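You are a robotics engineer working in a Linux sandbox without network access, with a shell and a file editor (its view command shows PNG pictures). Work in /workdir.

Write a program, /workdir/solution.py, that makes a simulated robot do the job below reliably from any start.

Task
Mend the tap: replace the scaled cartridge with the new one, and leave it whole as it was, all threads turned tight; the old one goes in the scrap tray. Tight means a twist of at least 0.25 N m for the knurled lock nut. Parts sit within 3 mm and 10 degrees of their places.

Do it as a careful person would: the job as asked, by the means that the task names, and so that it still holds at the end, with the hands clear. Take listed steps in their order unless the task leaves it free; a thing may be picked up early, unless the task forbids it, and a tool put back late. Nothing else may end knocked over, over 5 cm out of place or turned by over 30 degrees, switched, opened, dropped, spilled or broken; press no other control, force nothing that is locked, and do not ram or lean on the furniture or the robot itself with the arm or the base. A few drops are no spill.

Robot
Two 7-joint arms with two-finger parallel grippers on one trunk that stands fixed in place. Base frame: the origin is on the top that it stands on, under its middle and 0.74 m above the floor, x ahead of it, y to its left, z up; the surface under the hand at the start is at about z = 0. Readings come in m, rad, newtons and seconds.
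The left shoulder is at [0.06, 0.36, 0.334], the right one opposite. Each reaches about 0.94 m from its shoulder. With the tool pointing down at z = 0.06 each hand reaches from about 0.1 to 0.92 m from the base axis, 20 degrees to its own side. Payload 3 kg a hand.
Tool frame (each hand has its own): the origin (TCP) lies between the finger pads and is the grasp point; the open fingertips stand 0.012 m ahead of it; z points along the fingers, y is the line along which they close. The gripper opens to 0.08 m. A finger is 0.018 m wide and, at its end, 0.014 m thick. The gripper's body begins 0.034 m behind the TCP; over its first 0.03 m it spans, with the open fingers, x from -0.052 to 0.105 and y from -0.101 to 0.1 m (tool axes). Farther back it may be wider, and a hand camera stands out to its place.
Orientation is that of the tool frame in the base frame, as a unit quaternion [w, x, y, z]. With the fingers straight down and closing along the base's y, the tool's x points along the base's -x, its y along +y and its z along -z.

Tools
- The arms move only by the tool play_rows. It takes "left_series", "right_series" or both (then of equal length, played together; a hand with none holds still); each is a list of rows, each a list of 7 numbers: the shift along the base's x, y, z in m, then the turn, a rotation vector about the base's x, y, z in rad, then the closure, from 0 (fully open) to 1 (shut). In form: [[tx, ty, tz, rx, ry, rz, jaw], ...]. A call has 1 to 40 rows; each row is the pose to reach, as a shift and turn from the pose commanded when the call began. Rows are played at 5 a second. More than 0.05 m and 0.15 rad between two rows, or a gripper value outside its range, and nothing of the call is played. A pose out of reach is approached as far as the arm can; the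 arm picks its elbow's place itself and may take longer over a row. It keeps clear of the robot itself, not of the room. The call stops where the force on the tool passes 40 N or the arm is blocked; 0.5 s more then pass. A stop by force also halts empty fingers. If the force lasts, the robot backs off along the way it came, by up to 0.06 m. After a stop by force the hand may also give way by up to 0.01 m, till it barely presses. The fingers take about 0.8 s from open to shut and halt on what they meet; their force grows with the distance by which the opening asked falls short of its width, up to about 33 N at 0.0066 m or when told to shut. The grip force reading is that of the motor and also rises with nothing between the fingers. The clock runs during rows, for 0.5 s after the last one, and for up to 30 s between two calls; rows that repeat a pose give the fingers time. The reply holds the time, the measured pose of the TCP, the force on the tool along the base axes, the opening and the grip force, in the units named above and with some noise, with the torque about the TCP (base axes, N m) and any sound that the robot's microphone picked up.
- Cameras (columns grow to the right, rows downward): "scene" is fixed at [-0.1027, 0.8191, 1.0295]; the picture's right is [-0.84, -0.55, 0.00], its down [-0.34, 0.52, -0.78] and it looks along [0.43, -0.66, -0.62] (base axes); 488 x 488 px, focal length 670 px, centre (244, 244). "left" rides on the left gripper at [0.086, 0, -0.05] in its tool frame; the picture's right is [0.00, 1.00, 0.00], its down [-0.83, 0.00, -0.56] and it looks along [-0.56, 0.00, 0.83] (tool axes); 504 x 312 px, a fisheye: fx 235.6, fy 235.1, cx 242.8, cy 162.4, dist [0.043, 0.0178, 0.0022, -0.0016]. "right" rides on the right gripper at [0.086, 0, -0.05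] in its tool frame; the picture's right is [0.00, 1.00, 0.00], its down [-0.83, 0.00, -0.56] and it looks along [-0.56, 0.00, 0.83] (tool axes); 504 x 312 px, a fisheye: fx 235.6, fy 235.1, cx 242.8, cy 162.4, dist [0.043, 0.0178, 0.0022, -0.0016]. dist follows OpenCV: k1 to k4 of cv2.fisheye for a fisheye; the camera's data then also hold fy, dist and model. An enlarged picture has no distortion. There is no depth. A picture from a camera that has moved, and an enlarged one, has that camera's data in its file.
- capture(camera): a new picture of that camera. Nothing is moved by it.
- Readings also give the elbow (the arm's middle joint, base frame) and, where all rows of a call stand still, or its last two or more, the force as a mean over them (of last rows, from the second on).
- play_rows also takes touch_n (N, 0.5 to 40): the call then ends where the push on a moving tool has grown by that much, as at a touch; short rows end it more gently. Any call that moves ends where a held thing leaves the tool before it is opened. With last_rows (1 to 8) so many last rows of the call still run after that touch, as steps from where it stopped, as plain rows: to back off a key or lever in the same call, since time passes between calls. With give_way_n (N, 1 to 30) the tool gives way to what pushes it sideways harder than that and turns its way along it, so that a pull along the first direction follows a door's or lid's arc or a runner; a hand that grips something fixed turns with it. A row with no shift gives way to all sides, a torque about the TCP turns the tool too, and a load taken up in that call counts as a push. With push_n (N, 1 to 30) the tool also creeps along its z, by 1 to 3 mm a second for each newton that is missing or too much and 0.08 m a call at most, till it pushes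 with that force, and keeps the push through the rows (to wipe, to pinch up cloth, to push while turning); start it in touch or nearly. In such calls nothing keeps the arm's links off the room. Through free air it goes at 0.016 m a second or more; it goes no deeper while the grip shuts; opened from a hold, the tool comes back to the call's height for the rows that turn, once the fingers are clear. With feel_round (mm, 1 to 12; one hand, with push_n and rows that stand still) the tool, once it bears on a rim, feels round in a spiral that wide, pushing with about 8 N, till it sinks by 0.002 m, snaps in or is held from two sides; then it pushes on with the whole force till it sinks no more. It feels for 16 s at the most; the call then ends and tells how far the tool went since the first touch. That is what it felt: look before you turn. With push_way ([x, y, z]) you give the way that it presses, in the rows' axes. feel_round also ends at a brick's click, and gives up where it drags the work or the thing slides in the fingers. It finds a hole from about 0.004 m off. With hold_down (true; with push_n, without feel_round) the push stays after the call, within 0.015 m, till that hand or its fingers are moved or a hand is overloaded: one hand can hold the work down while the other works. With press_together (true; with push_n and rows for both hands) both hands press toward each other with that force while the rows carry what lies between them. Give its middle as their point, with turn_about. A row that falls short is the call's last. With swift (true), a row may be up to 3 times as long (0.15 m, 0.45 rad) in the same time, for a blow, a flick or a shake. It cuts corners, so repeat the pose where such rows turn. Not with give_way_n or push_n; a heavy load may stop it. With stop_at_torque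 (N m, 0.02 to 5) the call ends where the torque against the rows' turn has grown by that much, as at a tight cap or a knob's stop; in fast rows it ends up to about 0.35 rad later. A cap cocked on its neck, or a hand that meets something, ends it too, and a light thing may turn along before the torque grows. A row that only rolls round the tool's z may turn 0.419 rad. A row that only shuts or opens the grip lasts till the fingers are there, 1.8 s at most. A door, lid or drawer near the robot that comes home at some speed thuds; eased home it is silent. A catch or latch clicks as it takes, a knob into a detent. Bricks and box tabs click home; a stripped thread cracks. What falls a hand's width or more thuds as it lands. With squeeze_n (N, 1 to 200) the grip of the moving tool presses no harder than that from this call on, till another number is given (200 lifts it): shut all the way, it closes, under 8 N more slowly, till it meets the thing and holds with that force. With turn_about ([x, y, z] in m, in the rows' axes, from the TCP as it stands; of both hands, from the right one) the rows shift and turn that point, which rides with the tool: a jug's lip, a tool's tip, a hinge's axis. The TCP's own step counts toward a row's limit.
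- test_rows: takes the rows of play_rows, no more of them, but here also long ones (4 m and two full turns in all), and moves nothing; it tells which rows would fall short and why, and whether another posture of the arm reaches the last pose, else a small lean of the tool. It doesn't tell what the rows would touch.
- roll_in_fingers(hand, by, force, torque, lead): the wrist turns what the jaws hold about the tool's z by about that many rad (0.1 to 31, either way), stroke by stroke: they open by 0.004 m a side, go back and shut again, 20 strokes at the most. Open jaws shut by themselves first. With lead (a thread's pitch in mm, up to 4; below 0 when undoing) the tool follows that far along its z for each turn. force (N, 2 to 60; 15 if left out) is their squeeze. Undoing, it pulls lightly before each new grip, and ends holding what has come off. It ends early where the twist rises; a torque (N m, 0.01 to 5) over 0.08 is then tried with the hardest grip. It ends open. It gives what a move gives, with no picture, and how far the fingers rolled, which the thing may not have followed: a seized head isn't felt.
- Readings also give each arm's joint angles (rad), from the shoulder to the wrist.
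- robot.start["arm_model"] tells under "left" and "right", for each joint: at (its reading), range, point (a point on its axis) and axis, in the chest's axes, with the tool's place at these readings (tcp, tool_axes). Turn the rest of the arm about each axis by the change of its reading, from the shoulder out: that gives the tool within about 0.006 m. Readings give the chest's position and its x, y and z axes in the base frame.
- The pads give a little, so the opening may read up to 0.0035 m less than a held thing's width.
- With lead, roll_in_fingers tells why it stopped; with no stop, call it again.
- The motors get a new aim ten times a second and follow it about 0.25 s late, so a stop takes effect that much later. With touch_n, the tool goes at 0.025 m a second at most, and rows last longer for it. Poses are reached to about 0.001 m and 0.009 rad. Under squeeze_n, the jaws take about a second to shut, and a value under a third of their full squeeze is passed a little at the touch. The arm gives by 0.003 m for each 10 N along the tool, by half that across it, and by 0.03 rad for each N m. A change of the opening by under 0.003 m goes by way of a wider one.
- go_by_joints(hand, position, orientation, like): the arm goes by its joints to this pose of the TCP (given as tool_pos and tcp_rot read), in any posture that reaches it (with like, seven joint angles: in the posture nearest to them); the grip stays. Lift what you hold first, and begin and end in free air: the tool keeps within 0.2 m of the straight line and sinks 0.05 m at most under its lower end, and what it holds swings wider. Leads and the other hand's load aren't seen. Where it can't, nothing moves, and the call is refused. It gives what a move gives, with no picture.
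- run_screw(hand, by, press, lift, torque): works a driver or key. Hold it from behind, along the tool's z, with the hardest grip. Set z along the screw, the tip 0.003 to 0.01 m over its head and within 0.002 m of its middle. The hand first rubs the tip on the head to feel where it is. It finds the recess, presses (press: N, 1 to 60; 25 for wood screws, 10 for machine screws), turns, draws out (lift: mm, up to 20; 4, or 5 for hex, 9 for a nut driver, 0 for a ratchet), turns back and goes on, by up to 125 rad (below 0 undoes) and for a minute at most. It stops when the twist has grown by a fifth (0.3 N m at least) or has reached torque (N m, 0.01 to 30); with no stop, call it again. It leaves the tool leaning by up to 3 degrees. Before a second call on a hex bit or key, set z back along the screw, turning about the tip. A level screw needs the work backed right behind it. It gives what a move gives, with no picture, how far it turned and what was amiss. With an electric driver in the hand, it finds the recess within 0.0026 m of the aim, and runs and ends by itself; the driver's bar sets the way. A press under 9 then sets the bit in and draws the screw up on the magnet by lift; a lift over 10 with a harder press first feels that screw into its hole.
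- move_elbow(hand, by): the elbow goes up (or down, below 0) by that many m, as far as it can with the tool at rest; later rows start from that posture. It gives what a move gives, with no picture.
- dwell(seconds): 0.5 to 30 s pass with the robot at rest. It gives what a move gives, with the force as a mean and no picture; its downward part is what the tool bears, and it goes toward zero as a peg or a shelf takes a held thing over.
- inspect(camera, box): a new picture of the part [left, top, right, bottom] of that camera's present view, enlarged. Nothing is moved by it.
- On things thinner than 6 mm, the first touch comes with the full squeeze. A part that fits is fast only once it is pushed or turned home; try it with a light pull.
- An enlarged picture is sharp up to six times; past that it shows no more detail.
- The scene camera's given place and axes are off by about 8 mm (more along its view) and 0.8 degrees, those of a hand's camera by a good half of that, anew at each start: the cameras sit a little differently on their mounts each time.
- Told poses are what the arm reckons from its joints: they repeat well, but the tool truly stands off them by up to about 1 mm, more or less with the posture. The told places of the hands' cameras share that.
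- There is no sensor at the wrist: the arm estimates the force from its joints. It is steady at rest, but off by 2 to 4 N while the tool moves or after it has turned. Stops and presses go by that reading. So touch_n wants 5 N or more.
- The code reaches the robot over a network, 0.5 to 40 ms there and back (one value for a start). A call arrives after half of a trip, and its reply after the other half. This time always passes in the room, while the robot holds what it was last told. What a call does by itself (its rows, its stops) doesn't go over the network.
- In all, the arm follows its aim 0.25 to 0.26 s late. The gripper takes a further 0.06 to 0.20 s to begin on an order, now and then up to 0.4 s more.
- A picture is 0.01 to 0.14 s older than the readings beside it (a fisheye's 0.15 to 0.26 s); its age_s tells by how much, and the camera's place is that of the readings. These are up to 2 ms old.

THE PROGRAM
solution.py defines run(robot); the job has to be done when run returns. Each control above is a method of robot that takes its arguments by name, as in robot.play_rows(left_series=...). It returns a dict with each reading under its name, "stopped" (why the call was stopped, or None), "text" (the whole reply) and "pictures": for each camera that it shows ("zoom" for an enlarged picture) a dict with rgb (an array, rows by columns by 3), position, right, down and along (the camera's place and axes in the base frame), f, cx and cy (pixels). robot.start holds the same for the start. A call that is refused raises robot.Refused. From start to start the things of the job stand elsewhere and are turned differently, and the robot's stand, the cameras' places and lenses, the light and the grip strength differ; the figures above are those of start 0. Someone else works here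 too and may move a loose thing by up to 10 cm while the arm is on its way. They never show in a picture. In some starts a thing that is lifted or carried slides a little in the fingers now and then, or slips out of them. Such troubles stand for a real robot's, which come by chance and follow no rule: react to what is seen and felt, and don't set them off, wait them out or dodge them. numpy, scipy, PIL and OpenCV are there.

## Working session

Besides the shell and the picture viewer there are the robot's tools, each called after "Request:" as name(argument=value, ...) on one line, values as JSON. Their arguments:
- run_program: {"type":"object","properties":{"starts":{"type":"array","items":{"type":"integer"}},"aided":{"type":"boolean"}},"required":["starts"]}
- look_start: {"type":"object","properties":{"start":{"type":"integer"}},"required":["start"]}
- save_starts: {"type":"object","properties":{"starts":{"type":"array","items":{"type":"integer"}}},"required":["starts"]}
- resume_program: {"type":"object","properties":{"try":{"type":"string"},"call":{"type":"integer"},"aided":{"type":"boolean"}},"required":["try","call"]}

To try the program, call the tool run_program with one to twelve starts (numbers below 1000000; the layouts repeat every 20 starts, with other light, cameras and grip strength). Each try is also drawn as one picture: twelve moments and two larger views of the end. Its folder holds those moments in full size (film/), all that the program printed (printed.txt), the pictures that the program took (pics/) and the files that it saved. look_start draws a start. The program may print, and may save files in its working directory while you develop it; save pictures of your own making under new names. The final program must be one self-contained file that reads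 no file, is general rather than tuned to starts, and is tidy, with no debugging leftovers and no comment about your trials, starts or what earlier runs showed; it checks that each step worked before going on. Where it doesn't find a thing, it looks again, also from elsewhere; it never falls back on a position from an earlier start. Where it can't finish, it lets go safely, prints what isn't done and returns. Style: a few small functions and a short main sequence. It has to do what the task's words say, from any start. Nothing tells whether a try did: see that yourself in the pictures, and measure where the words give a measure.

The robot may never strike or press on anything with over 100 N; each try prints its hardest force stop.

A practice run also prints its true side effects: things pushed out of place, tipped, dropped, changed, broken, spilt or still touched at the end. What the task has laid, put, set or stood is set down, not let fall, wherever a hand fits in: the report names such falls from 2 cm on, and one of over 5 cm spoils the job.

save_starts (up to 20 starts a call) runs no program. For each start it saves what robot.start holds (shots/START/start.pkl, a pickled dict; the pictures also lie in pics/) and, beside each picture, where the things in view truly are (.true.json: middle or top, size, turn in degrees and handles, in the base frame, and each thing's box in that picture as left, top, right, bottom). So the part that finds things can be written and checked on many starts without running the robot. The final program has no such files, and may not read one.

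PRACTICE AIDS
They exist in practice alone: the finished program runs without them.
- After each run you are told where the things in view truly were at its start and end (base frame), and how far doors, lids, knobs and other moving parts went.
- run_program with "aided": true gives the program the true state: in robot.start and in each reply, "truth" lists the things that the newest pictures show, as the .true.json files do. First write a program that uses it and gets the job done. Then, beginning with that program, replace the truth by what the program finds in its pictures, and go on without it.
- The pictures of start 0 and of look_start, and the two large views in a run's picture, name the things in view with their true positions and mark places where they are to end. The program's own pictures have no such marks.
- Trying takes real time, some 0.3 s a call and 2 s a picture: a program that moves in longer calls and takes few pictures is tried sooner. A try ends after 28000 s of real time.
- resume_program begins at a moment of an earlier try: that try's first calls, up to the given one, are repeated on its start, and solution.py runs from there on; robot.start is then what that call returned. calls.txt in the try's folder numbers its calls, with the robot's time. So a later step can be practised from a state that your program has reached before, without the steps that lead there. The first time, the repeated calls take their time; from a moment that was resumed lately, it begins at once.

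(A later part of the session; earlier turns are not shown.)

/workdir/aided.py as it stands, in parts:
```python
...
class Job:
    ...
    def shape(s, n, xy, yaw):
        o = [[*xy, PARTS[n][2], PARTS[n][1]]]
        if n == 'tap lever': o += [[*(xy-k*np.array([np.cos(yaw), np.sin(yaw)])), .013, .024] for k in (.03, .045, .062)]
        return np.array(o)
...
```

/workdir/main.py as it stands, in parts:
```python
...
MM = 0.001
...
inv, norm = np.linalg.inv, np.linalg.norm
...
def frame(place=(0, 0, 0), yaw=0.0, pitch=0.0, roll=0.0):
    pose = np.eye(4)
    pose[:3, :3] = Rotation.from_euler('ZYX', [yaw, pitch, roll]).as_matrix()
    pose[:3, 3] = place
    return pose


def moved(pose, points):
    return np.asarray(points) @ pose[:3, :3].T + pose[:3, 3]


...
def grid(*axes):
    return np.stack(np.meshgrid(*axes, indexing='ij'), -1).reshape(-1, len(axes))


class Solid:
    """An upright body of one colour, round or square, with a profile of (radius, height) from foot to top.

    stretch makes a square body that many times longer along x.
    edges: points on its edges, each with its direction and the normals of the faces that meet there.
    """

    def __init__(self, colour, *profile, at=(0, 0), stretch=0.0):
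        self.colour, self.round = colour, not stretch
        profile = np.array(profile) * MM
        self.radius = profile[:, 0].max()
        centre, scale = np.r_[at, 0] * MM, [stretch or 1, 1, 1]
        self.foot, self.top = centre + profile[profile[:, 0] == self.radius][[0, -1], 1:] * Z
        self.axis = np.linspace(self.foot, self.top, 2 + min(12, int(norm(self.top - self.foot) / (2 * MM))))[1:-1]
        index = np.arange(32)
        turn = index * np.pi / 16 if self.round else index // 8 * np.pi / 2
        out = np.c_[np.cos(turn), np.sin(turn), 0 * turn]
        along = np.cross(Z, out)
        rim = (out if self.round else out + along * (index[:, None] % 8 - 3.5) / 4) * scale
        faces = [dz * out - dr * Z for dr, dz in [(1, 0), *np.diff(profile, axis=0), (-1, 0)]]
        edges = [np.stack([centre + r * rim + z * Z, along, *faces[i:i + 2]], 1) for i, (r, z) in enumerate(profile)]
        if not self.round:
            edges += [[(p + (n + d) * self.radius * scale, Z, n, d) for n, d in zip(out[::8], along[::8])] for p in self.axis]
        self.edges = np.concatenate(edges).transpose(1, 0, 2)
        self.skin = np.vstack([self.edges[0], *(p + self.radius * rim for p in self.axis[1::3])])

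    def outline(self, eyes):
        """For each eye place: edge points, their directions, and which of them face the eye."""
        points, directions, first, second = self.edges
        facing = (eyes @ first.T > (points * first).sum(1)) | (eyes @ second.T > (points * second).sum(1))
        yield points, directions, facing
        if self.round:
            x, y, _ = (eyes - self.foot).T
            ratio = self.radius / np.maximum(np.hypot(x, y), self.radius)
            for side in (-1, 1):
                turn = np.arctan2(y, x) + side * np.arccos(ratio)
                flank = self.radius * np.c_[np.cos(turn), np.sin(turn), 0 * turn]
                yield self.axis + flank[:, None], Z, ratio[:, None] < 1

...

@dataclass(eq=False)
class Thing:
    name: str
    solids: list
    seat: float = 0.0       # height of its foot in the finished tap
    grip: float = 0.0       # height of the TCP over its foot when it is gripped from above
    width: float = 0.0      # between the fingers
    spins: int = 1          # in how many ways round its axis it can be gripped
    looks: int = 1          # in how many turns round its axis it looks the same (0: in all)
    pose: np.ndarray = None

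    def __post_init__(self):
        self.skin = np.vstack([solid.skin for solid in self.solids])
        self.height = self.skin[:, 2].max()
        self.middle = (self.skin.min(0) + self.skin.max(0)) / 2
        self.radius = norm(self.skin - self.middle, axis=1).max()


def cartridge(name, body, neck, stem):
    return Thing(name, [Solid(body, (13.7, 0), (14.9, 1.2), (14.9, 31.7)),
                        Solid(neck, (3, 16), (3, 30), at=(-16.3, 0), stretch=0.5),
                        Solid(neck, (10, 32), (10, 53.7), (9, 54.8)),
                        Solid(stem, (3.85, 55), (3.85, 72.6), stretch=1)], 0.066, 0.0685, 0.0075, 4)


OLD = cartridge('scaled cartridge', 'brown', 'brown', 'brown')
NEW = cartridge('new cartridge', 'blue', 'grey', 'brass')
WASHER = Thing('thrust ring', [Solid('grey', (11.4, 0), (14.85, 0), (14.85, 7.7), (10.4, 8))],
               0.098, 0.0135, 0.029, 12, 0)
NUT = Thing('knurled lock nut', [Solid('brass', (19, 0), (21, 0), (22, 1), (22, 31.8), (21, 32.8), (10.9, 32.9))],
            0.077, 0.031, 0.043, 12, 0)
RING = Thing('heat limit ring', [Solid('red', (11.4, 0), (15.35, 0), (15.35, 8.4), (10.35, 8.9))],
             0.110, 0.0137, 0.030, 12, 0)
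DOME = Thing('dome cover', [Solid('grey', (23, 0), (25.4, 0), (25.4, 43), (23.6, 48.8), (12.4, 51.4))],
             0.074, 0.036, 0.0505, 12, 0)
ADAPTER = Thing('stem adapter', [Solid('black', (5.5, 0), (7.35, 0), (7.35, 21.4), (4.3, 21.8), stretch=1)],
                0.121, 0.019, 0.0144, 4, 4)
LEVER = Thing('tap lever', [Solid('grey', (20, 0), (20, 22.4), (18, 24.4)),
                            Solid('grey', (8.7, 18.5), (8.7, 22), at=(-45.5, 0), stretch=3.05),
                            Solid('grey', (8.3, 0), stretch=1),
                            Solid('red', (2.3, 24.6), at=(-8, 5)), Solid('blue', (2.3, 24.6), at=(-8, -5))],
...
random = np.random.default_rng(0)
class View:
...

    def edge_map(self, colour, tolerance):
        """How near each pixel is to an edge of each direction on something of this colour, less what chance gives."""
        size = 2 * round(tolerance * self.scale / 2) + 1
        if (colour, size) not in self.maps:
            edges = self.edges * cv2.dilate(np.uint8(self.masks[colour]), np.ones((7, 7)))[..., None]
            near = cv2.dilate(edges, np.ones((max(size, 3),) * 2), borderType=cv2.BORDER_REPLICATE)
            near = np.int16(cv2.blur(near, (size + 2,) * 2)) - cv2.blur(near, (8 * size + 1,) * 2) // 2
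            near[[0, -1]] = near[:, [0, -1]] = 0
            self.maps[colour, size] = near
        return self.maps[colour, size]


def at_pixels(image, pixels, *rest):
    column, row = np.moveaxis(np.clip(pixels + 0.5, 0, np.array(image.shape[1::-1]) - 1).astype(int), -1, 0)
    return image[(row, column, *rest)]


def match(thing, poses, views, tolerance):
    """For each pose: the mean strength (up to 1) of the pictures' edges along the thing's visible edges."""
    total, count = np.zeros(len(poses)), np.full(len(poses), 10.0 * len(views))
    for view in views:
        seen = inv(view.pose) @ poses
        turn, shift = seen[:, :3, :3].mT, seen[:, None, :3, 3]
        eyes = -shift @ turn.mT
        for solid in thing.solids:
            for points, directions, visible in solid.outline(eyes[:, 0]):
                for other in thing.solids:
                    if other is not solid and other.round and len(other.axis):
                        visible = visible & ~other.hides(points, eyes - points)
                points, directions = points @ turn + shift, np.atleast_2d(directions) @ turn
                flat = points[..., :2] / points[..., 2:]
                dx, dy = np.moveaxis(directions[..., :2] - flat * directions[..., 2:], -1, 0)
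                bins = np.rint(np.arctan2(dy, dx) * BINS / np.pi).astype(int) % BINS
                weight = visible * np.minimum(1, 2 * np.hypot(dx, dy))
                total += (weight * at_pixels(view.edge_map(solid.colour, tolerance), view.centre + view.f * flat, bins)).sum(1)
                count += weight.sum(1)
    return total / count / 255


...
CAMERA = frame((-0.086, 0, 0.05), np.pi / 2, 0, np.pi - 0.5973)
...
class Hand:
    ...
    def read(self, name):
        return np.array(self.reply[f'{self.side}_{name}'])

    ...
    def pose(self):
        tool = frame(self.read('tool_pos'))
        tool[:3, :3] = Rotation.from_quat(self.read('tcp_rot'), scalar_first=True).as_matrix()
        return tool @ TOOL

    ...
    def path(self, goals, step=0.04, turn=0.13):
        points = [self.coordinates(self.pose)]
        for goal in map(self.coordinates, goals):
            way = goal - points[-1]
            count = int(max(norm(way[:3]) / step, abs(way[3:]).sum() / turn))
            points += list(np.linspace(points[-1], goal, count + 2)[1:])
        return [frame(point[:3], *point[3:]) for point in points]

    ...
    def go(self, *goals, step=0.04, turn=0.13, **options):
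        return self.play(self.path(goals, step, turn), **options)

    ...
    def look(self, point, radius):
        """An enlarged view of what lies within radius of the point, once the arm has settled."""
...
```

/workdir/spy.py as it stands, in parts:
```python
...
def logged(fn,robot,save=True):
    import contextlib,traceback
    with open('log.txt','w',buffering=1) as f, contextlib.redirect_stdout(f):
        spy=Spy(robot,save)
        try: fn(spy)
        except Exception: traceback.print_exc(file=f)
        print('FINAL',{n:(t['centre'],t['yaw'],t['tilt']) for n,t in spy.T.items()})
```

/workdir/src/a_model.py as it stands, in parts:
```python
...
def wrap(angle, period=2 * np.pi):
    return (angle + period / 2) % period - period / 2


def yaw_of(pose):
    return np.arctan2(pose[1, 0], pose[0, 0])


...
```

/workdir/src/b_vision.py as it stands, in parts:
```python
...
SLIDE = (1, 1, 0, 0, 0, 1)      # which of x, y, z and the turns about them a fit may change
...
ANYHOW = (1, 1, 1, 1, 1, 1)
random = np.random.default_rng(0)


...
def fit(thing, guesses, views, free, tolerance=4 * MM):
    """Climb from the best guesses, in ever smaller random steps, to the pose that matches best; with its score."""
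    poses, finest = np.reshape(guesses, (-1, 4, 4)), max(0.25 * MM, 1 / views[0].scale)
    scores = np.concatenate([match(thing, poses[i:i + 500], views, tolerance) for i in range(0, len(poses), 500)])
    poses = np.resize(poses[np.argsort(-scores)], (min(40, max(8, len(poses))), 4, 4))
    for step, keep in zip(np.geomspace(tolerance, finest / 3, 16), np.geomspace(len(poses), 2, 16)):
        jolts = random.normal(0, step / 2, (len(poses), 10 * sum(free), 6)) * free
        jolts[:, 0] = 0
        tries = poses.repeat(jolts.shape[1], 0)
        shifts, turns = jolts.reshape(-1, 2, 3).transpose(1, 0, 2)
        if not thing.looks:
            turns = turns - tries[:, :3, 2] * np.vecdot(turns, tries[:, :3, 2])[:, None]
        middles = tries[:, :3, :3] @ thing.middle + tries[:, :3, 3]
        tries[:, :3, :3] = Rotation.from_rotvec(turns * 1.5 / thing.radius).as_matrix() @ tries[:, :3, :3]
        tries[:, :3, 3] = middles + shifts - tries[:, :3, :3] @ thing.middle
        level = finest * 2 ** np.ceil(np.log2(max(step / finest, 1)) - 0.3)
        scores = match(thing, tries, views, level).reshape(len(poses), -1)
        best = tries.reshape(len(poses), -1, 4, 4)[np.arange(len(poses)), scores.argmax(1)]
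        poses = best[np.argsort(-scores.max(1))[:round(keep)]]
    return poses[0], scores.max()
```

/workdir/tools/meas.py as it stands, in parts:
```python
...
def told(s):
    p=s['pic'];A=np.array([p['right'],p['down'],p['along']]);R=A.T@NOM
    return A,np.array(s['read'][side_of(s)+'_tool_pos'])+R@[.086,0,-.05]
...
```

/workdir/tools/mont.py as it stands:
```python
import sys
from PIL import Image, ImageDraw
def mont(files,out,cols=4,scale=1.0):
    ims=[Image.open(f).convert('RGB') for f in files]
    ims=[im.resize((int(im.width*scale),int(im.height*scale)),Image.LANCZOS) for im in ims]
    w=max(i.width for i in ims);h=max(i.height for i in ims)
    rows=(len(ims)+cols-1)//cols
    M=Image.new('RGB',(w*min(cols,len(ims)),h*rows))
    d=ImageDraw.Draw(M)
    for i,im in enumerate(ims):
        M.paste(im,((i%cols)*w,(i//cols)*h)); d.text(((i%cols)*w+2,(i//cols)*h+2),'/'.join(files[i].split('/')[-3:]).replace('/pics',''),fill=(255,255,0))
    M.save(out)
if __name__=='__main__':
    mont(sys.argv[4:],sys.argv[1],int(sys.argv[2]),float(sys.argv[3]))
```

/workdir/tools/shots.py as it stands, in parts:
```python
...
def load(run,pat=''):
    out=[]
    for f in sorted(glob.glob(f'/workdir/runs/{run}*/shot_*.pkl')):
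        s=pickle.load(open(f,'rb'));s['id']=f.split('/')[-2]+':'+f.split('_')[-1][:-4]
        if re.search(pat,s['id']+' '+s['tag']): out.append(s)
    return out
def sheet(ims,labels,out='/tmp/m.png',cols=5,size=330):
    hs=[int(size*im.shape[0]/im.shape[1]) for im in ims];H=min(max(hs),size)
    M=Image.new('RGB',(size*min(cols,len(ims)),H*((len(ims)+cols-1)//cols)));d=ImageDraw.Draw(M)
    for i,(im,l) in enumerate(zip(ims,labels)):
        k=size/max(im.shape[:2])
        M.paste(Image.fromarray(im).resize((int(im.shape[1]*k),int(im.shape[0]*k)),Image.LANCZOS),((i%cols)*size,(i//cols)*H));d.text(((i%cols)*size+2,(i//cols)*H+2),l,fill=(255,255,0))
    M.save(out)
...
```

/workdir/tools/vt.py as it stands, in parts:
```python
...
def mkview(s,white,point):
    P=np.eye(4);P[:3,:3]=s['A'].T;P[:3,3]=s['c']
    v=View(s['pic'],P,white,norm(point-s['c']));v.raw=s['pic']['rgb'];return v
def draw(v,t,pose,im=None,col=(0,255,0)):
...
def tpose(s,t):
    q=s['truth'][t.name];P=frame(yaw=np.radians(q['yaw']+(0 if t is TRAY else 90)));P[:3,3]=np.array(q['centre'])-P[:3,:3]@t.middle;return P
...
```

View /tmp/m.png

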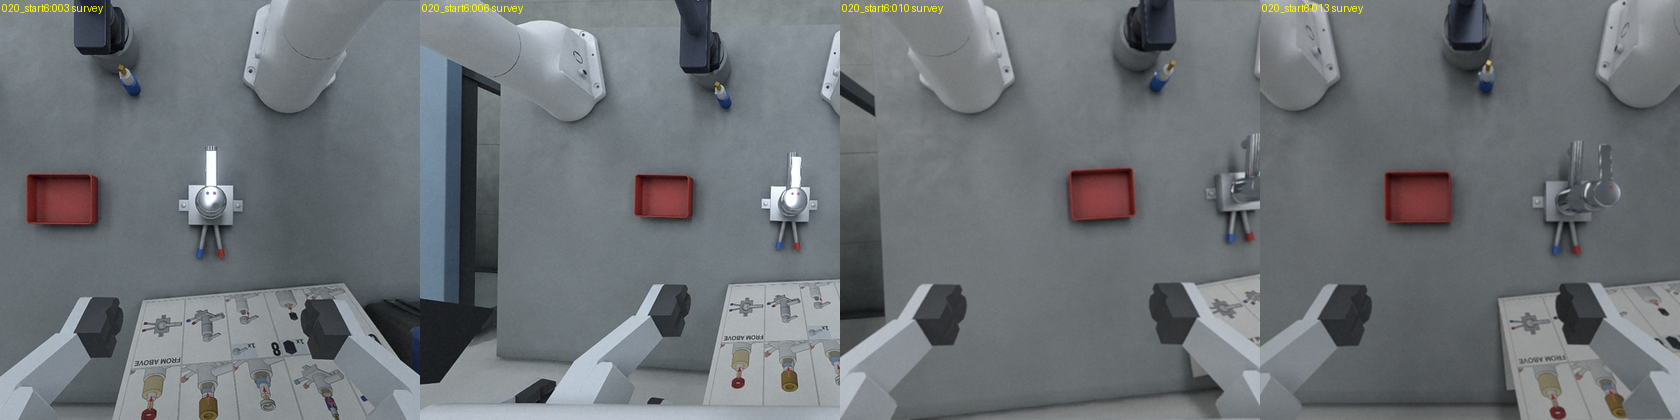

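```bash
cd /workdir && python - <<'EOF'
s=open('src/a_model.py').read()
a=s.index('class Solid:');b=s.index('    def outline')
s=s[:a]+'''class Solid:
    """An upright body of one colour with a profile of (radius, height) from foot to top.

    It is round, or, if `longer` is given, a block whose half length exceeds its half width by that much.
    edges: points on its edges, each with its direction and the normals of the faces that meet there.
    """

    def __init__(self, colour, *profile, at=(0, 0), longer=None):
        self.colour, self.round = colour, longer is None
        profile, centre, extra = np.array(profile) * MM, np.r_[at, 0] * MM, (longer or 0) * MM * X
        self.radius = profile[:, 0].max()
        self.foot, self.top = centre + profile[profile[:, 0] == self.radius][[0, -1], 1:] * Z
        self.axis = np.linspace(self.foot, self.top, 2 + min(12, int(norm(self.top - self.foot) / (2 * MM))))[1:-1]
        index = np.arange(32)
        turn = index * np.pi / 16 if self.round else index // 8 * np.pi / 2
        out = np.c_[np.cos(turn), np.sin(turn), 0 * turn]
        along = np.cross(Z, out)
        rim = out if self.round else out + along * (index[:, None] % 8 - 3.5) / 4
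        faces = [dz * out - dr * Z for dr, dz in [(1, 0), *np.diff(profile, axis=0), (-1, 0)]]
        edges = [np.stack([centre + (r + extra) * rim + z * Z, along, *faces[i:i + 2]], 1)
                 for i, (r, z) in enumerate(profile)]
        edges += [[(p + (n + d) * (self.radius + extra), Z, n, d) for n, d in zip(out[::8], along[::8])]
                  for p in self.axis if not self.round]
        self.edges = np.concatenate(edges).transpose(1, 0, 2)
        self.skin = np.vstack([self.edges[0], *(p + (self.radius + extra) * rim for p in self.axis[1::3])])

'''+s[b:]
s=s[:s.index('@dataclass(eq=False)')]+'''@dataclass
class Hold:
    """Where a part is gripped, in mm: how high on its axis, with the TCP how far back, and how wide it is there."""
    height: float
    back: float
    width: float
    square: bool = False


@dataclass(eq=False)
class Thing:
    name: str
    solids: list
    holds: list = ()
    seat: float = 0.0       # height of its foot in the finished tap
    alike: int = 1          # at how many turns round its axis it looks the same (0: at all)
    pose: np.ndarray = None

    def __post_init__(self):
        self.skin = np.vstack([solid.skin for solid in self.solids])
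        self.middle = (self.skin.min(0) + self.skin.max(0)) / 2
        self.radius = norm(self.skin - self.middle, axis=1).max()

    @property
    def place(self):
        return moved(self.pose, self.middle)


def cartridge(name, body, neck, stem):
    solids = [Solid(body, (13.7, 0), (14.9, 1.2), (14.9, 31.7)),
              Solid(neck, (3, 16), (3, 30), at=(-16.3, 0), longer=-1.5),
              Solid(neck, (10, 32), (10, 53.7), (9, 54.8)),
              Solid(stem, (3.85, 55), (3.85, 72.6), longer=0)]
    return Thing(name, solids, [Hold(65, 3.5, 7.5, True), Hold(45, 3, 20)], 0.066)


OLD = cartridge('scaled cartridge', 'brown', 'brown', 'brown')
NEW = cartridge('new cartridge', 'blue', 'grey', 'brass')
STEM = Thing('cartridge stem', NEW.solids[-1:])
WASHER = Thing('thrust ring', [Solid('grey', (11.4, 0), (14.9, 0), (14.9, 7.7), (10.4, 8))],
               [Hold(4, 9.5, 29.2)], 0.098, 0)
NUT = Thing('knurled lock nut', [Solid('brass', (19, 0), (21, 0), (22, 1), (22, 31.8), (21, 32.8), (10.9, 32.9))],
            [Hold(26, 5, 43.3), Hold(12, 5, 43.3)], 0.077, 0)
RING = Thing('heat limit ring', [Solid('red', (11.4, 0), (15.4, 0), (15.4, 8.4), (10.4, 8.9))],
             [Hold(4.5, 9.2, 30.3)], 0.110, 0)
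DOME = Thing('dome cover', [Solid('grey', (23, 0), (25.4, 0), (25.4, 43), (23.6, 48.8), (12.4, 51.4))],
             [Hold(33, 3, 50.6), Hold(18, 3, 50.6)], 0.074, 0)
ADAPTER = Thing('stem adapter', [Solid('black', (5.5, 0), (7.35, 0), (7.35, 21.4), (4.3, 21.8), longer=0)],
                [Hold(14, 5, 14.4, True), Hold(9, 5, 14.4, True)], 0.121, 4)
LEVER = Thing('tap lever', [Solid('grey', (20, 0), (20, 22.4), (18, 24.4)), Solid('grey', (8.3, 0), longer=0),
                            Solid('grey', (8.7, 18.5), (8.7, 22), at=(-45.5, 0), longer=17.8),
                            Solid('red', (2.3, 24.6), at=(-8, 5)), Solid('blue', (2.3, 24.6), at=(-8, -5))],
              [Hold(11, 3.5, 39.8), Hold(6, 5, 39.8)], 0.1284)
TRAY = Thing('scrap tray', [Solid('red', (47, 0), (50, 30), longer=15)], alike=2)
TAP = Thing('tap', [Solid('grey', (45, 0), (45, 16), longer=-5), Solid('grey', (25.4, 16), (25.4, 74)),
                    Solid('red', (7, 12), at=(96, 21), longer=2), Solid('blue', (7, 12), at=(96, -21), longer=2),
                    *(Solid('grey', (10, 4), at=(0, y), longer=1) for y in (-54, 54)),
                    *(Solid(None, (7, 14), at=(66, y), longer=18) for y in (-15, 15)),
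                    Solid(None, (11, 40), (11, 59), (5, 66), at=(-66, 0), longer=32), Solid(None, (18, 88))])
ROBOT = Thing('robot', [Solid(None, (52, 0), (52, 60), at=(15, 0)), Solid(None, (27, 85), (27, 107), longer=46),
                        Solid(None, (18, 107), (18, 700)),
                        *(Solid(None, (100, 0), (100, 400), at=(50, y)) for y in (-360, 360))], pose=frame())
STACK = [WASHER, NUT, RING, DOME, ADAPTER, LEVER]       # what sits on the cartridge, from the bottom up
DOTS = np.array([[-9, 5, 152.6], [-9, -5, 152.6]]) * MM  # the lever's red and blue dot, in the tap's frame
TRAY_FLOOR = 4 * MM
THREAD_PITCH, THREAD_TURNS = 1.5 * MM, 3
'''
open('src/a_model.py','w').write(s)
s=open('src/b_vision.py').read()
s=s.replace("        for solid in thing.solids:\n            for points","        for solid in (solid for solid in thing.solids if solid.colour):\n            for points")
s+='''

def guesses(thing, views, centre, span, turns, supports=None):
    """Poses with these turns near the centre, where the views show edges of the thing's colour.

    They rest on the table or, if points of other things are given as supports, on or against those.
    """
    across = np.arange(-span, span, 4 * MM)
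    heights = [thing.middle[2]] if supports is None else np.arange(0.008, 0.18, 6 * MM)
    places = grid(centre[0] + across, centre[1] + across, heights)
    colour = min((solid.colour for solid in thing.solids if solid.colour and (thing is not LEVER or solid.colour == 'grey')), key=lambda name: name == 'grey')
    chance = np.ones(len(places))
    for view in views:
        size = 2 * int(thing.radius * view.scale) + 1
        edges = np.float32(view.edges_on(colour).max(2) > 128)
        chance *= np.minimum(1, at_pixels(cv2.blur(edges, (size, size)), view.pixels(places)) * size / 3) ** 3
        chance *= (abs(view.pixels(places) / view.rgb.shape[1::-1] - 0.5) < 0.5).all(1)
    places = places[random.choice(len(places), 300000, p=(chance + 1e-9) / (chance + 1e-9).sum())]
    which = random.integers(len(turns), size=len(places))
    depth = -(turns[:, 2] @ (thing.skin - thing.middle).T).min(1)[which]
    if supports is None:
        places[:, 2] = depth
    else:
        borne = (places[:, 2] > depth - 3 * MM) & (cKDTree(supports).query(places)[0] < thing.radius)
        places, which = places[borne], which[borne]
    poses = np.tile(np.eye(4), (len(places), 1, 1))[:20000]
    poses[:, :3, :3] = turns[which[:20000]]
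    poses[:, :3, 3] = places[:20000] - poses[:, :3, :3] @ thing.middle
    return poses


def find_dots(view, expected):
    """Pixels of the lever's red and blue dot, which may be pale with glare."""
    half = -np.diff(view.pixels(expected), axis=0)[0] / 2
    radius, warmth = 2.6 * MM * view.scale, view.rgb[..., 0] - view.rgb[..., 2]
    spots = cv2.GaussianBlur(warmth, (0, 0), 0.5 * radius) - cv2.GaussianBlur(warmth, (0, 0), 1.2 * radius)
    pairs = np.minimum(ndimage.shift(spots, -half[::-1], order=0), -ndimage.shift(spots, half[::-1], order=0))
    pixels = grid(*map(np.arange, warmth.shape))[:, ::-1]
    dots = pixels[pairs.argmax()] + [half, -half]
    for dot, tint in 2 * list(zip(dots, (warmth.ravel(), -warmth.ravel()))):
        away = norm(pixels - dot, axis=1) / radius
        inside, around = np.median(tint[away < 0.4]), np.median(tint[(away > 1.3) & (away < 1.7)])
        share = np.clip(((tint - around) / (inside - around + 1e-9) - 0.3) / 0.4, 1e-9, 1)
        dot[:] = np.average(pixels, 0, share * (away < 1.6))
    return dots


def find_clutter(views):
    """Points on the large things that stand at the back of the table, and on all that was not seen to be bare."""
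    xs, ys = np.arange(0, 0.8, 0.01), np.arange(-0.7, 0.7, 0.01)
    cells = grid(xs, ys, [0])
    covered = np.ones(len(cells), bool)
    for view in views:
        smooth = ~ndimage.binary_dilation(view.edges.max(2) > 150, iterations=3)
        regions, _ = ndimage.label(smooth & view.masks['grey'] & (view.rgb[..., 1] > 0.45))
        covered &= at_pixels(regions, view.pixels(cells)) != np.bincount(regions[regions > 0]).argmax()
    covered = covered.reshape(len(xs), len(ys))
    large = ndimage.binary_dilation(ndimage.grey_opening(covered, 17), iterations=5, mask=covered)
    cells[:, 2] = np.minimum(0.27, 0.02 + 0.018 * ndimage.distance_transform_edt(large).ravel())
    return cells[large.ravel() & (cells[:, 0] > 0.25)][::3]
'''
s=s.replace('''    def edge_map(self''','''    def edges_on(self, colour):
        return self.edges * cv2.dilate(np.uint8(self.masks[colour]), np.ones((7, 7)))[..., None]

    def edge_map(self''').replace('''            edges = self.edges * cv2.dilate(np.uint8(self.masks[colour]), np.ones((7, 7)))[..., None]
            near = cv2.dilate(edges,''','''            near = cv2.dilate(self.edges_on(colour),''')
open('src/b_vision.py','w').write(s)
EOF
cat src/*.py > main.py
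cat > solution.py <<'EOF'
import sys; sys.path.insert(0,'/workdir')
from spy import logged
from main import *
def exp(robot):
    H=[Hand(robot,side) for side in('left','right')];robot.tag='survey'
    for h in H: print(h.pose[:3,3]);h.go(frame((*h.pose[:2,3],.42)),frame((.33,.62*h.sign,.42)))
    for h in H:
        for y in(.26,.05):
            P=frame((.42,y*h.sign,.42),0,.6);h.go(P);h.look(moved(P@CAMERA,[0,0,.41]),.33)
        h.go(frame((.33,.62*h.sign,.42)))
def run(robot): logged(exp,robot)
EOF
```

```text
(no output)
```

Request:
run_program(starts=[1,2,5,6,11,12,14,15,16,19], aided=true)

```text
start 1: the program ran to its end; ended at 29 s after 16 calls; force stops 0; side effects: none; picture: runs/021_start1/film.png
truly, at the start (base frame, m): new cartridge middle [0.449, 0.026, 0.037], turned -134.0 degrees; tap lever middle [0.349, 0.15, 0.14], turned -90.0 degrees; dome cover middle [0.375, 0.15, 0.1], turned -90.0 degrees; scrap top [0.284, -0.076, 0.004], turned 127.0 degrees; leaflet middle [0.622, 0.068, 0.133], turned -96.0 degrees; tool box lid middle [0.664, 0.67, 0.167], turned to -0.0 degrees (shut 0.0, open 105.0); scrap tray middle [0.284, -0.076, 0.015], turned 127.0 degrees
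truly, at the end (base frame, m): new cartridge middle [0.449, 0.026, 0.037], turned -134.0 degrees; tap lever middle [0.349, 0.15, 0.14], turned -90.0 degrees; dome cover middle [0.375, 0.15, 0.1], turned -90.0 degrees; scrap top [0.284, -0.076, 0.004], turned 127.0 degrees; tool box lid middle [0.664, 0.67, 0.167], turned to -0.0 degrees (shut 0.0, open 105.0)
truly, parts that move: tool box lid turns from 0 (shut) to 105 (open) degrees: -0 at the start, -0 to -0 on the way, -0 at the end

start 2: the program ran to its end; ended at 31 s after 16 calls; force stops 0; side effects: none; picture: runs/021_start2/film.png
truly, at the start (base frame, m): new cartridge middle [0.153, -0.087, 0.037], turned -29.0 degrees; tap lever middle [0.349, 0.1, 0.14], turned -90.0 degrees; dome cover middle [0.375, 0.1, 0.1], turned -90.0 degrees; scrap top [0.365, -0.2, 0.004], turned -90.0 degrees; scrap tray middle [0.365, -0.2, 0.015], turned -90.0 degrees; leaflet middle [0.616, 0.113, 0.133], turned -102.0 degrees; tool box lid middle [0.664, 0.62, 0.167], turned to -0.0 degrees (shut 0.0, open 105.0)
truly, at the end (base frame, m): new cartridge middle [0.153, -0.087, 0.037], turned -29.0 degrees; tap lever middle [0.349, 0.1, 0.14], turned -90.0 degrees; dome cover middle [0.375, 0.1, 0.1], turned -90.0 degrees; scrap top [0.365, -0.2, 0.004], turned -90.0 degrees; tool box lid middle [0.664, 0.62, 0.167], turned to -0.0 degrees (shut 0.0, open 105.0)
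truly, parts that move: tool box lid turns from 0 (shut) to 105 (open) degrees: -0 at the start, -0 to -0 on the way, -0 at the end

start 5: the program ran to its end; ended at 29 s after 16 calls; force stops 0; side effects: none; picture: runs/021_start5/film.png
truly, at the start (base frame, m): new cartridge middle [0.199, 0.069, 0.037], turned -115.0 degrees; tap lever middle [0.249, 0.15, 0.14], turned -90.0 degrees; dome cover middle [0.275, 0.15, 0.1], turned -90.0 degrees; scrap top [0.265, -0.15, 0.004], turned -90.0 degrees; tool box lid middle [0.564, 0.67, 0.167], turned to -0.0 degrees (shut 0.0, open 105.0); leaflet middle [0.501, 0.046, 0.133], turned -105.0 degrees; tool box middle [0.565, 0.67, 0.062], turned -87.0 degrees
truly, at the end (base frame, m): new cartridge middle [0.199, 0.069, 0.037], turned -115.0 degrees; tap lever middle [0.249, 0.15, 0.14], turned -90.0 degrees; dome cover middle [0.275, 0.15, 0.1], turned -90.0 degrees; scrap top [0.265, -0.15, 0.004], turned -90.0 degrees; tool box lid middle [0.564, 0.67, 0.167], turned to -0.0 degrees (shut 0.0, open 105.0); tool box middle [0.565, 0.67, 0.062], turned -87.0 degrees
truly, parts that move: tool box lid turns from 0 (shut) to 105 (open) degrees: -0 at the start, -0 to -0 on the way, -0 at the end

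start 6: the program ran to its end; ended at 29 s after 16 calls; force stops 0; side effects: none; picture: runs/021_start6/film.png
truly, at the start (base frame, m): new cartridge middle [0.082, 0.037, 0.037], turned -24.0 degrees; tap lever middle [0.299, 0.2, 0.14], turned -90.0 degrees; dome cover middle [0.325, 0.2, 0.1], turned -90.0 degrees; scrap top [0.315, -0.1, 0.004], turned -90.0 degrees; leaflet middle [0.6, 0.277, 0.133], turned -85.0 degrees; tool box lid middle [0.614, 0.72, 0.167], turned to -0.0 degrees (shut 0.0, open 105.0); scrap tray middle [0.315, -0.1, 0.015], turned -90.0 degrees
truly, at the end (base frame, m): new cartridge middle [0.082, 0.037, 0.037], turned -24.0 degrees; tap lever middle [0.299, 0.2, 0.14], turned -90.0 degrees; dome cover middle [0.325, 0.2, 0.1], turned -90.0 degrees; scrap top [0.315, -0.1, 0.004], turned -90.0 degrees; tool box lid middle [0.614, 0.72, 0.167], turned to -0.0 degrees (shut 0.0, open 105.0)
truly, parts that move: tool box lid turns from 0 (shut) to 105 (open) degrees: -0 at the start, -0 to -0 on the way, -0 at the end

start 11: the program ran to its end; ended at 30 s after 16 calls; force stops 0; side effects: none; picture: runs/021_start11/film.png
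truly, at the start (base frame, m): new cartridge middle [0.288, -0.081, 0.037], turned -49.0 degrees; tap lever middle [0.249, 0.05, 0.14], turned -90.0 degrees; dome cover middle [0.275, 0.05, 0.1], turned -90.0 degrees; scrap top [0.179, 0.006, 0.004], turned 97.0 degrees; tool box lid middle [0.564, 0.57, 0.167], turned to -0.0 degrees (shut 0.0, open 105.0); leaflet middle [0.504, 0.086, 0.133], turned -75.0 degrees; tool box middle [0.565, 0.57, 0.062], turned -87.0 degrees
truly, at the end (base frame, m): new cartridge middle [0.288, -0.081, 0.037], turned -49.0 degrees; tap lever middle [0.249, 0.05, 0.14], turned -90.0 degrees; dome cover middle [0.275, 0.05, 0.1], turned -90.0 degrees; scrap top [0.179, 0.006, 0.004], turned 97.0 degrees; tool box lid middle [0.564, 0.57, 0.167], turned to -0.0 degrees (shut 0.0, open 105.0); tool box middle [0.565, 0.57, 0.062], turned -87.0 degrees
truly, parts that move: tool box lid turns from 0 (shut) to 105 (open) degrees: -0 at the start, -0 to -0 on the way, -0 at the end

start 12: the program ran to its end; ended at 30 s after 16 calls; force stops 0; side effects: none; picture: runs/021_start12/film.png
truly, at the start (base frame, m): new cartridge middle [0.21, 0.083, 0.037], turned -148.0 degrees; tap lever middle [0.249, 0.05, 0.14], turned -90.0 degrees; dome cover middle [0.275, 0.05, 0.1], turned -90.0 degrees; scrap top [0.243, -0.123, 0.004], turned -177.0 degrees; tool box lid middle [0.564, 0.57, 0.167], turned to -0.0 degrees (shut 0.0, open 105.0); leaflet middle [0.534, 0.092, 0.133], turned -78.0 degrees; tool box middle [0.565, 0.57, 0.062], turned -87.0 degrees; scrap tray middle [0.243, -0.123, 0.015], turned -177.0 degrees
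truly, at the end (base frame, m): new cartridge middle [0.21, 0.083, 0.037], turned -148.0 degrees; tap lever middle [0.249, 0.05, 0.14], turned -90.0 degrees; dome cover middle [0.275, 0.05, 0.1], turned -90.0 degrees; scrap top [0.243, -0.123, 0.004], turned -177.0 degrees; tool box lid middle [0.564, 0.57, 0.167], turned to -0.0 degrees (shut 0.0, open 105.0); tool box middle [0.565, 0.57, 0.062], turned -87.0 degrees
truly, parts that move: tool box lid turns from 0 (shut) to 105 (open) degrees: -0 at the start, -0 to -0 on the way, -0 at the end

start 14: the program ran to its end; ended at 29 s after 16 calls; force stops 0; side effects: none; picture: runs/021_start14/film.png
truly, at the start (base frame, m): new cartridge middle [0.272, 0.109, 0.037], turned 78.0 degrees; tap lever middle [0.349, 0.15, 0.14], turned -90.0 degrees; dome cover middle [0.375, 0.15, 0.1], turned -90.0 degrees; scrap top [0.309, -0.113, 0.004], turned 0.0 degrees; leaflet middle [0.594, 0.08, 0.133], turned -99.0 degrees; tool box lid middle [0.664, 0.67, 0.167], turned to -0.0 degrees (shut 0.0, open 105.0)
truly, at the end (base frame, m): new cartridge middle [0.272, 0.109, 0.037], turned 78.0 degrees; tap lever middle [0.349, 0.15, 0.14], turned -90.0 degrees; dome cover middle [0.375, 0.15, 0.1], turned -90.0 degrees; scrap top [0.309, -0.113, 0.004], turned 0.0 degrees; tool box lid middle [0.664, 0.67, 0.167], turned to -0.0 degrees (shut 0.0, open 105.0)
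truly, parts that move: tool box lid turns from 0 (shut) to 105 (open) degrees: -0 at the start, -0 to -0 on the way, -0 at the end

start 15: the program ran to its end; ended at 29 s after 16 calls; force stops 0; side effects: none; picture: runs/021_start15/film.png
truly, at the start (base frame, m): new cartridge middle [0.23, -0.123, 0.037], turned -17.0 degrees; tap lever middle [0.299, -0.1, 0.14], turned -90.0 degrees; dome cover middle [0.325, -0.1, 0.1], turned -90.0 degrees; scrap top [0.269, -0.325, 0.004], turned -70.0 degrees; leaflet middle [0.548, -0.223, 0.133], turned -86.0 degrees; scrap tray middle [0.269, -0.325, 0.015], turned -70.0 degrees
truly, at the end (base frame, m): new cartridge middle [0.23, -0.123, 0.037], turned -17.0 degrees; tap lever middle [0.299, -0.1, 0.14], turned -90.0 degrees; dome cover middle [0.325, -0.1, 0.1], turned -90.0 degrees; scrap top [0.269, -0.325, 0.004], turned -70.0 degrees; tool box lid middle [0.614, 0.42, 0.167], turned to -0.0 degrees (shut 0.0, open 105.0)
truly, parts that move: tool box lid turns from 0 (shut) to 105 (open) degrees: -0 at the start, -0 to -0 on the way, -0 at the end

start 16: the program ran to its end; ended at 28 s after 16 calls; force stops 0; side effects: none; picture: runs/021_start16/film.png
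truly, at the start (base frame, m): new cartridge middle [0.338, 0.123, 0.037], turned -35.0 degrees; tap lever middle [0.299, 0.25, 0.14], turned -90.0 degrees; dome cover middle [0.325, 0.25, 0.1], turned -90.0 degrees; scrap top [0.176, 0.133, 0.004], turned -32.0 degrees; tool box lid middle [0.614, 0.77, 0.167], turned to -0.0 degrees (shut 0.0, open 105.0); leaflet middle [0.589, 0.327, 0.133], turned -87.0 degrees
truly, at the end (base frame, m): new cartridge middle [0.338, 0.123, 0.037], turned -35.0 degrees; tap lever middle [0.299, 0.25, 0.14], turned -90.0 degrees; dome cover middle [0.325, 0.25, 0.1], turned -90.0 degrees; scrap top [0.176, 0.133, 0.004], turned -32.0 degrees; tool box lid middle [0.614, 0.77, 0.167], turned to -0.0 degrees (shut 0.0, open 105.0)
truly, parts that move: tool box lid turns from 0 (shut) to 105 (open) degrees: -0 at the start, -0 to -0 on the way, -0 at the end

start 19: the program ran to its end; ended at 30 s after 16 calls; force stops 0; side effects: none; picture: runs/021_start19/film.png
truly, at the start (base frame, m): new cartridge middle [0.401, 0.282, 0.037], turned -147.0 degrees; tap lever middle [0.349, 0.15, 0.14], turned -90.0 degrees; dome cover middle [0.375, 0.15, 0.1], turned -90.0 degrees; scrap top [0.365, -0.15, 0.004], turned -90.0 degrees; tool box lid middle [0.664, 0.67, 0.167], turned to -0.0 degrees (shut 0.0, open 105.0); leaflet middle [0.651, 0.168, 0.133], turned -92.0 degrees; scrap tray middle [0.365, -0.15, 0.015], turned -90.0 degrees; tool box middle [0.665, 0.67, 0.062], turned -87.0 degrees
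truly, at the end (base frame, m): new cartridge middle [0.401, 0.282, 0.037], turned -147.0 degrees; tap lever middle [0.349, 0.15, 0.14], turned -90.0 degrees; dome cover middle [0.375, 0.15, 0.1], turned -90.0 degrees; scrap top [0.365, -0.15, 0.004], turned -90.0 degrees; tool box lid middle [0.664, 0.67, 0.167], turned to -0.0 degrees (shut 0.0, open 105.0)
truly, parts that move: tool box lid turns from 0 (shut) to 105 (open) degrees: -0 at the start, -0 to -0 on the way, -0 at the end
```

```bash
cd /workdir && python - <<'EOF'
s=open('src/b_vision.py').read()
a=s.index('def guesses');b=s.index('def find_dots')
s=s[:a]+'''def guesses(thing, views, centre, span, turns, supports=None):
    """Poses with these turns that put the thing's first solid where the views show edges of its colour.

    They rest on the table or, if points of other things are given as supports, on or against those.
    """
    solid = thing.solids[0]
    anchor, size = (solid.skin.min(0) + solid.skin.max(0)) / 2, norm(np.ptp(solid.skin, axis=0))
    across = np.arange(-span, span, 4 * MM)
    heights = anchor[2:] if supports is None else np.arange(0.008, 0.18, 5 * MM)
    places = grid(centre[0] + across, centre[1] + across, heights)
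    chance = np.ones(len(places))
    for view in views:
        window = int(size * view.scale)
        edges = cv2.blur(np.float32(view.edges_on(solid.colour).max(2) > 128), (window, window)) * window / 2
        edges[[0, -1]] = edges[:, [0, -1]] = 0
        chance *= np.clip(at_pixels(edges, view.pixels(places)), 1e-3, 1) ** 3
    places = places[random.choice(len(places), 200000, p=chance / chance.sum())]
    which = random.integers(len(turns), size=len(places))
    depth = -(turns[:, 2] @ (thing.skin - anchor).T).min(1)[which]
    if supports is None:
        places[:, 2] = depth
    else:
        borne = (places[:, 2] > depth - 3 * MM) & (cKDTree(supports).query(places, distance_upper_bound=size)[0] < size / 2)
        places, which = places[borne], which[borne]
    poses = np.tile(np.eye(4), (min(len(places), 12000), 1, 1))
    poses[:, :3, :3] = turns[which[:len(poses)]]
    poses[:, :3, 3] = places[:len(poses)] - poses[:, :3, :3] @ anchor
    return poses


'''+s[b:]
s=s.replace('thing.looks','thing.alike')
s=s.replace("random = np.random.default_rng(0)\n","STANDING = Rotation.from_rotvec(np.radians(np.arange(0, 360, 5))[:, None] * Z).as_matrix()\nrandom = np.random.default_rng(0)\n")
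open('src/b_vision.py','w').write(s)
s=open('src/a_model.py').read()
s=s.replace('''[Solid('grey', (45, 0), (45, 16), longer=-5), Solid('grey', (25.4, 16), (25.4, 74)),
                    Solid('red', (7, 12), at=(96, 21), longer=2), Solid('blue', (7, 12), at=(96, -21), longer=2),''','''[Solid('blue', (7, 12), at=(96, -21), longer=2), Solid('red', (7, 12), at=(96, 21), longer=2),
                    Solid('grey', (45, 0), (45, 16), longer=-5), Solid('grey', (25.4, 16), (25.4, 74)),''')
open('src/a_model.py','w').write(s)
EOF
cat > /tmp/t3.py <<'EOF'
import sys;sys.path.insert(0,'/workdir/tools')
from vt import *
from meas import told
ims=[];lab=[]
for k in map(int,sys.argv[2:]):
    S=[s for s in load('021_start%d'%k) if s['id'].startswith('021_start%d:'%k)];V=[]
    for i,s in enumerate(S):
        s['A'],s['c']=told(s);V.append(mkview(s,np.median(S[i//2*2]['pic']['rgb'],(0,1)),s['c']*[1,1,0]))
    I=[v.raw.copy() for v in V]
    for t in(TAP,TRAY,NEW):
        T=tpose(S[-1],DOME if t is TAP else t);o='';t0=time.time()
        for v,im in zip(V,I):
            P,sc=fit(t,guesses(t,[v],v.pose[:3,3],.35,STANDING),[v],SLIDE,8*MM);draw(v,t,P,im)
            o+=' | %.2f %4.0f %4.0f'%(sc,norm((P-T)[:2,3])*1000,np.degrees(wrap(yaw_of(P)-yaw_of(T),2*np.pi/t.alike)))
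        print(k,t.name[:3],o,'%.0fs'%(time.time()-t0))
    C=find_clutter(V)
    for v,im in zip(V,I):
        for u,z in zip(v.pixels(C*[1,1,0]),C[:,2]): cv2.circle(im,tuple(np.int32(u)),2,(255,int(z*900),255),-1)
    ims+=[I[0],I[3]];lab+=[str(k)]*2
sheet(ims,lab,sys.argv[1],cols=5,size=330)
EOF
python /tmp/t3.py /tmp/m.png 1 2 5 6 11 > /tmp/o1 & python /tmp/t3.py /tmp/m1.png 12 14 15 16 19 >/tmp/o2; wait; cat /tmp/o1 /tmp/o2
```

```text
1 tap  | 0.34   10    1 | 0.35    7   -0 | 0.11  230  161 | 0.29    3   -1 5s
1 scr  | 0.28   22    2 | 0.32   12   -1 | 0.34    2   -1 | 0.37    3   -1 1s
1 new  | 0.35   14    1 | 0.41    9   -0 | 0.40    3  -75 | 0.37    3    0 9s
2 tap  | 0.36    5    1 | 0.39    4   -0 | 0.36   12   -1 | 0.33   11   -2 6s
2 scr  | 0.11  125   -1 | 0.50    5    0 | 0.40   12    0 | 0.46    9   -0 1s
2 new  | 0.49    6    2 | 0.47    4  -23 | 0.47   10  -97 | 0.43    8  -72 7s
5 tap  | 0.36    3   -0 | 0.36    5   -0 | 0.14   14  -92 | 0.27    1    0 7s
12 tap  | 0.34    9    1 | 0.43    8   -0 | 0.32    7   -0 | 0.37    3   -0 4s
12 scr  | 0.25   16   -1 | 0.43    9   -2 | 0.36    9   -0 | 0.35    6   -1 1s
12 new  | 0.40    7   88 | 0.32    7    1 | 0.25    7  -95 | 0.16  173   58 6s
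14 tap  | 0.30    6    1 | 0.30    5   -0 | 0.11   28 -163 | 0.32    8   -1 5s
14 scr  | 0.46    8   -0 | 0.43    7    0 | 0.39    9   -0 | 0.31    4   -0 1s
14 new  | 0.31    4 -108 | 0.29    1   -0 | 0.35    9   -3 | 0.39    5  141 10s
15 tap  | 0.11  662  -77 | 0.35    8    0 | 0.38    8   -0 | 0.48    8    0 6s
15 scr  | 0.03  373  -14 | 0.29   10   -0 | 0.37   13   -1 | 0.36   13   -2 1s
15 new  | 0.16  759   82 | 0.24    8   65 | 0.44    9  -96 | 0.21  412  -82 9s
16 tap  | 0.41    3    0 | 0.36    2   -0 | 0.09  423  -18 | 0.36    8   -0 6sTraceback (most recent call last):
  File "/tmp/t3.py", line 11, in <module>
    T=tpose(S[-1],DOME if t is TAP else t);o='';t0=time.time()
  File "/workdir/tools/vt.py", line 20, in tpose
    q=s['truth'][t.name];P=frame(yaw=np.radians(q['yaw']+(0 if t is TRAY else 90)));P[:3,3]=np.array(q['centre'])-P[:3,:3]@t.middle;return P
      ~~~~~~~~~~^^^^^^^^
KeyError: 'scrap tray'
Traceback (most recent call last):
  File "/tmp/t3.py", line 11, in <module>
    T=tpose(S[-1],DOME if t is TAP else t);o='';t0=time.time()
  File "/workdir/tools/vt.py", line 20, in tpose
    q=s['truth'][t.name];P=frame(yaw=np.radians(q['yaw']+(0 if t is TRAY else 90)));P[:3,3]=np.array(q['centre'])-P[:3,:3]@t.middle;return P
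      ~~~~~~~~~~^^^^^^^^
KeyError: 'scrap tray'
```

```bash
cd /workdir && python - <<'EOF'
s=open('/tmp/t3.py').read()
s=s.replace("    I=[v.raw","""    import json,glob
    for f in glob.glob(f'shots/{k}/pics/*.true.json'):
        t=json.load(open(f))
        for x in (t.get('things',t) if isinstance(t,dict) else t):
            if x['name']=='scrap': S[-1]['truth']['scrap tray']=dict(centre=x['top'],yaw=x['yaw'])
    I=[v.raw""")
open('/tmp/t3.py','w').write(s)
EOF
python /tmp/t3.py /tmp/m2.png 5 6 11 > /tmp/o1 & python /tmp/t3.py /tmp/m1.png 16 19 12 >/tmp/o2; wait; cat /tmp/o1 /tmp/o2; python tools/mont.py /tmp/m.png 1 1 /tmp/m1.png /tmp/m2.png
```

```text
5 tap  | 0.36    3   -0 | 0.36    5    0 | 0.14    6  -90 | 0.27    1    0 6s
5 scr  | 0.19   39   -0 | 0.45    4   -0 | 0.45    3   -0 | 0.47    3    1 1s
5 new  | 0.43    1   80 | 0.37    2   17 | 0.35    4  -20 | 0.31    3  -14 8s
6 tap  | 0.43    2   -0 | 0.36    5   -2 | 0.11  406    7 | 0.34    9   -0 5s
6 scr  | 0.45    4   -0 | 0.44    6    0 | 0.39    8   -0 | 0.33    4    0 1s
6 new  | 0.45    5  -10 | 0.43    5  -82 | 0.40   11 -114 | 0.41   10  -90 8s
11 tap  | 0.33    4    0 | 0.37    3   -0 | 0.34    3    0 | 0.35    3    1 5s
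11 scr  | 0.28    5   -0 | 0.28    6   -0 | 0.32    4    2 | 0.25    5    1 1s
11 new  | 0.40    5   29 | 0.41    4    5 | 0.41    1  -89 | 0.34    3   -3 6s
16 tap  | 0.40    3    0 | 0.35    2   -0 | 0.14  409    0 | 0.36    8   -0 6s
16 scr  | 0.35    9    3 | 0.35    7   -1 | 0.21   42  -89 | 0.31    8   -1 1s
16 new  | 0.39    4   13 | 0.42    3   -6 | 0.20   28  -88 | 0.40    6 -130 7s
19 tap  | 0.37    5    0 | 0.39    6   -1 | 0.28    5   -2 | 0.33    6   -1 4s
19 scr  | 0.18   49    0 | 0.36    5   -0 | 0.39    7   -0 | 0.45    5   -0 1s
19 new  | 0.51    6    1 | 0.40   10  -25 | 0.15  199  -15 | 0.39    6  -10 7s
12 tap  | 0.34    9    1 | 0.43    8   -0 | 0.32    7   -1 | 0.37    3   -0 7s
12 scr  | 0.25   15   -1 | 0.43    9   -2 | 0.36   10   -1 | 0.35    6   -1 1s
12 new  | 0.40    7   91 | 0.32    7    1 | 0.26    7  -95 | 0.16  173   58 7s
```

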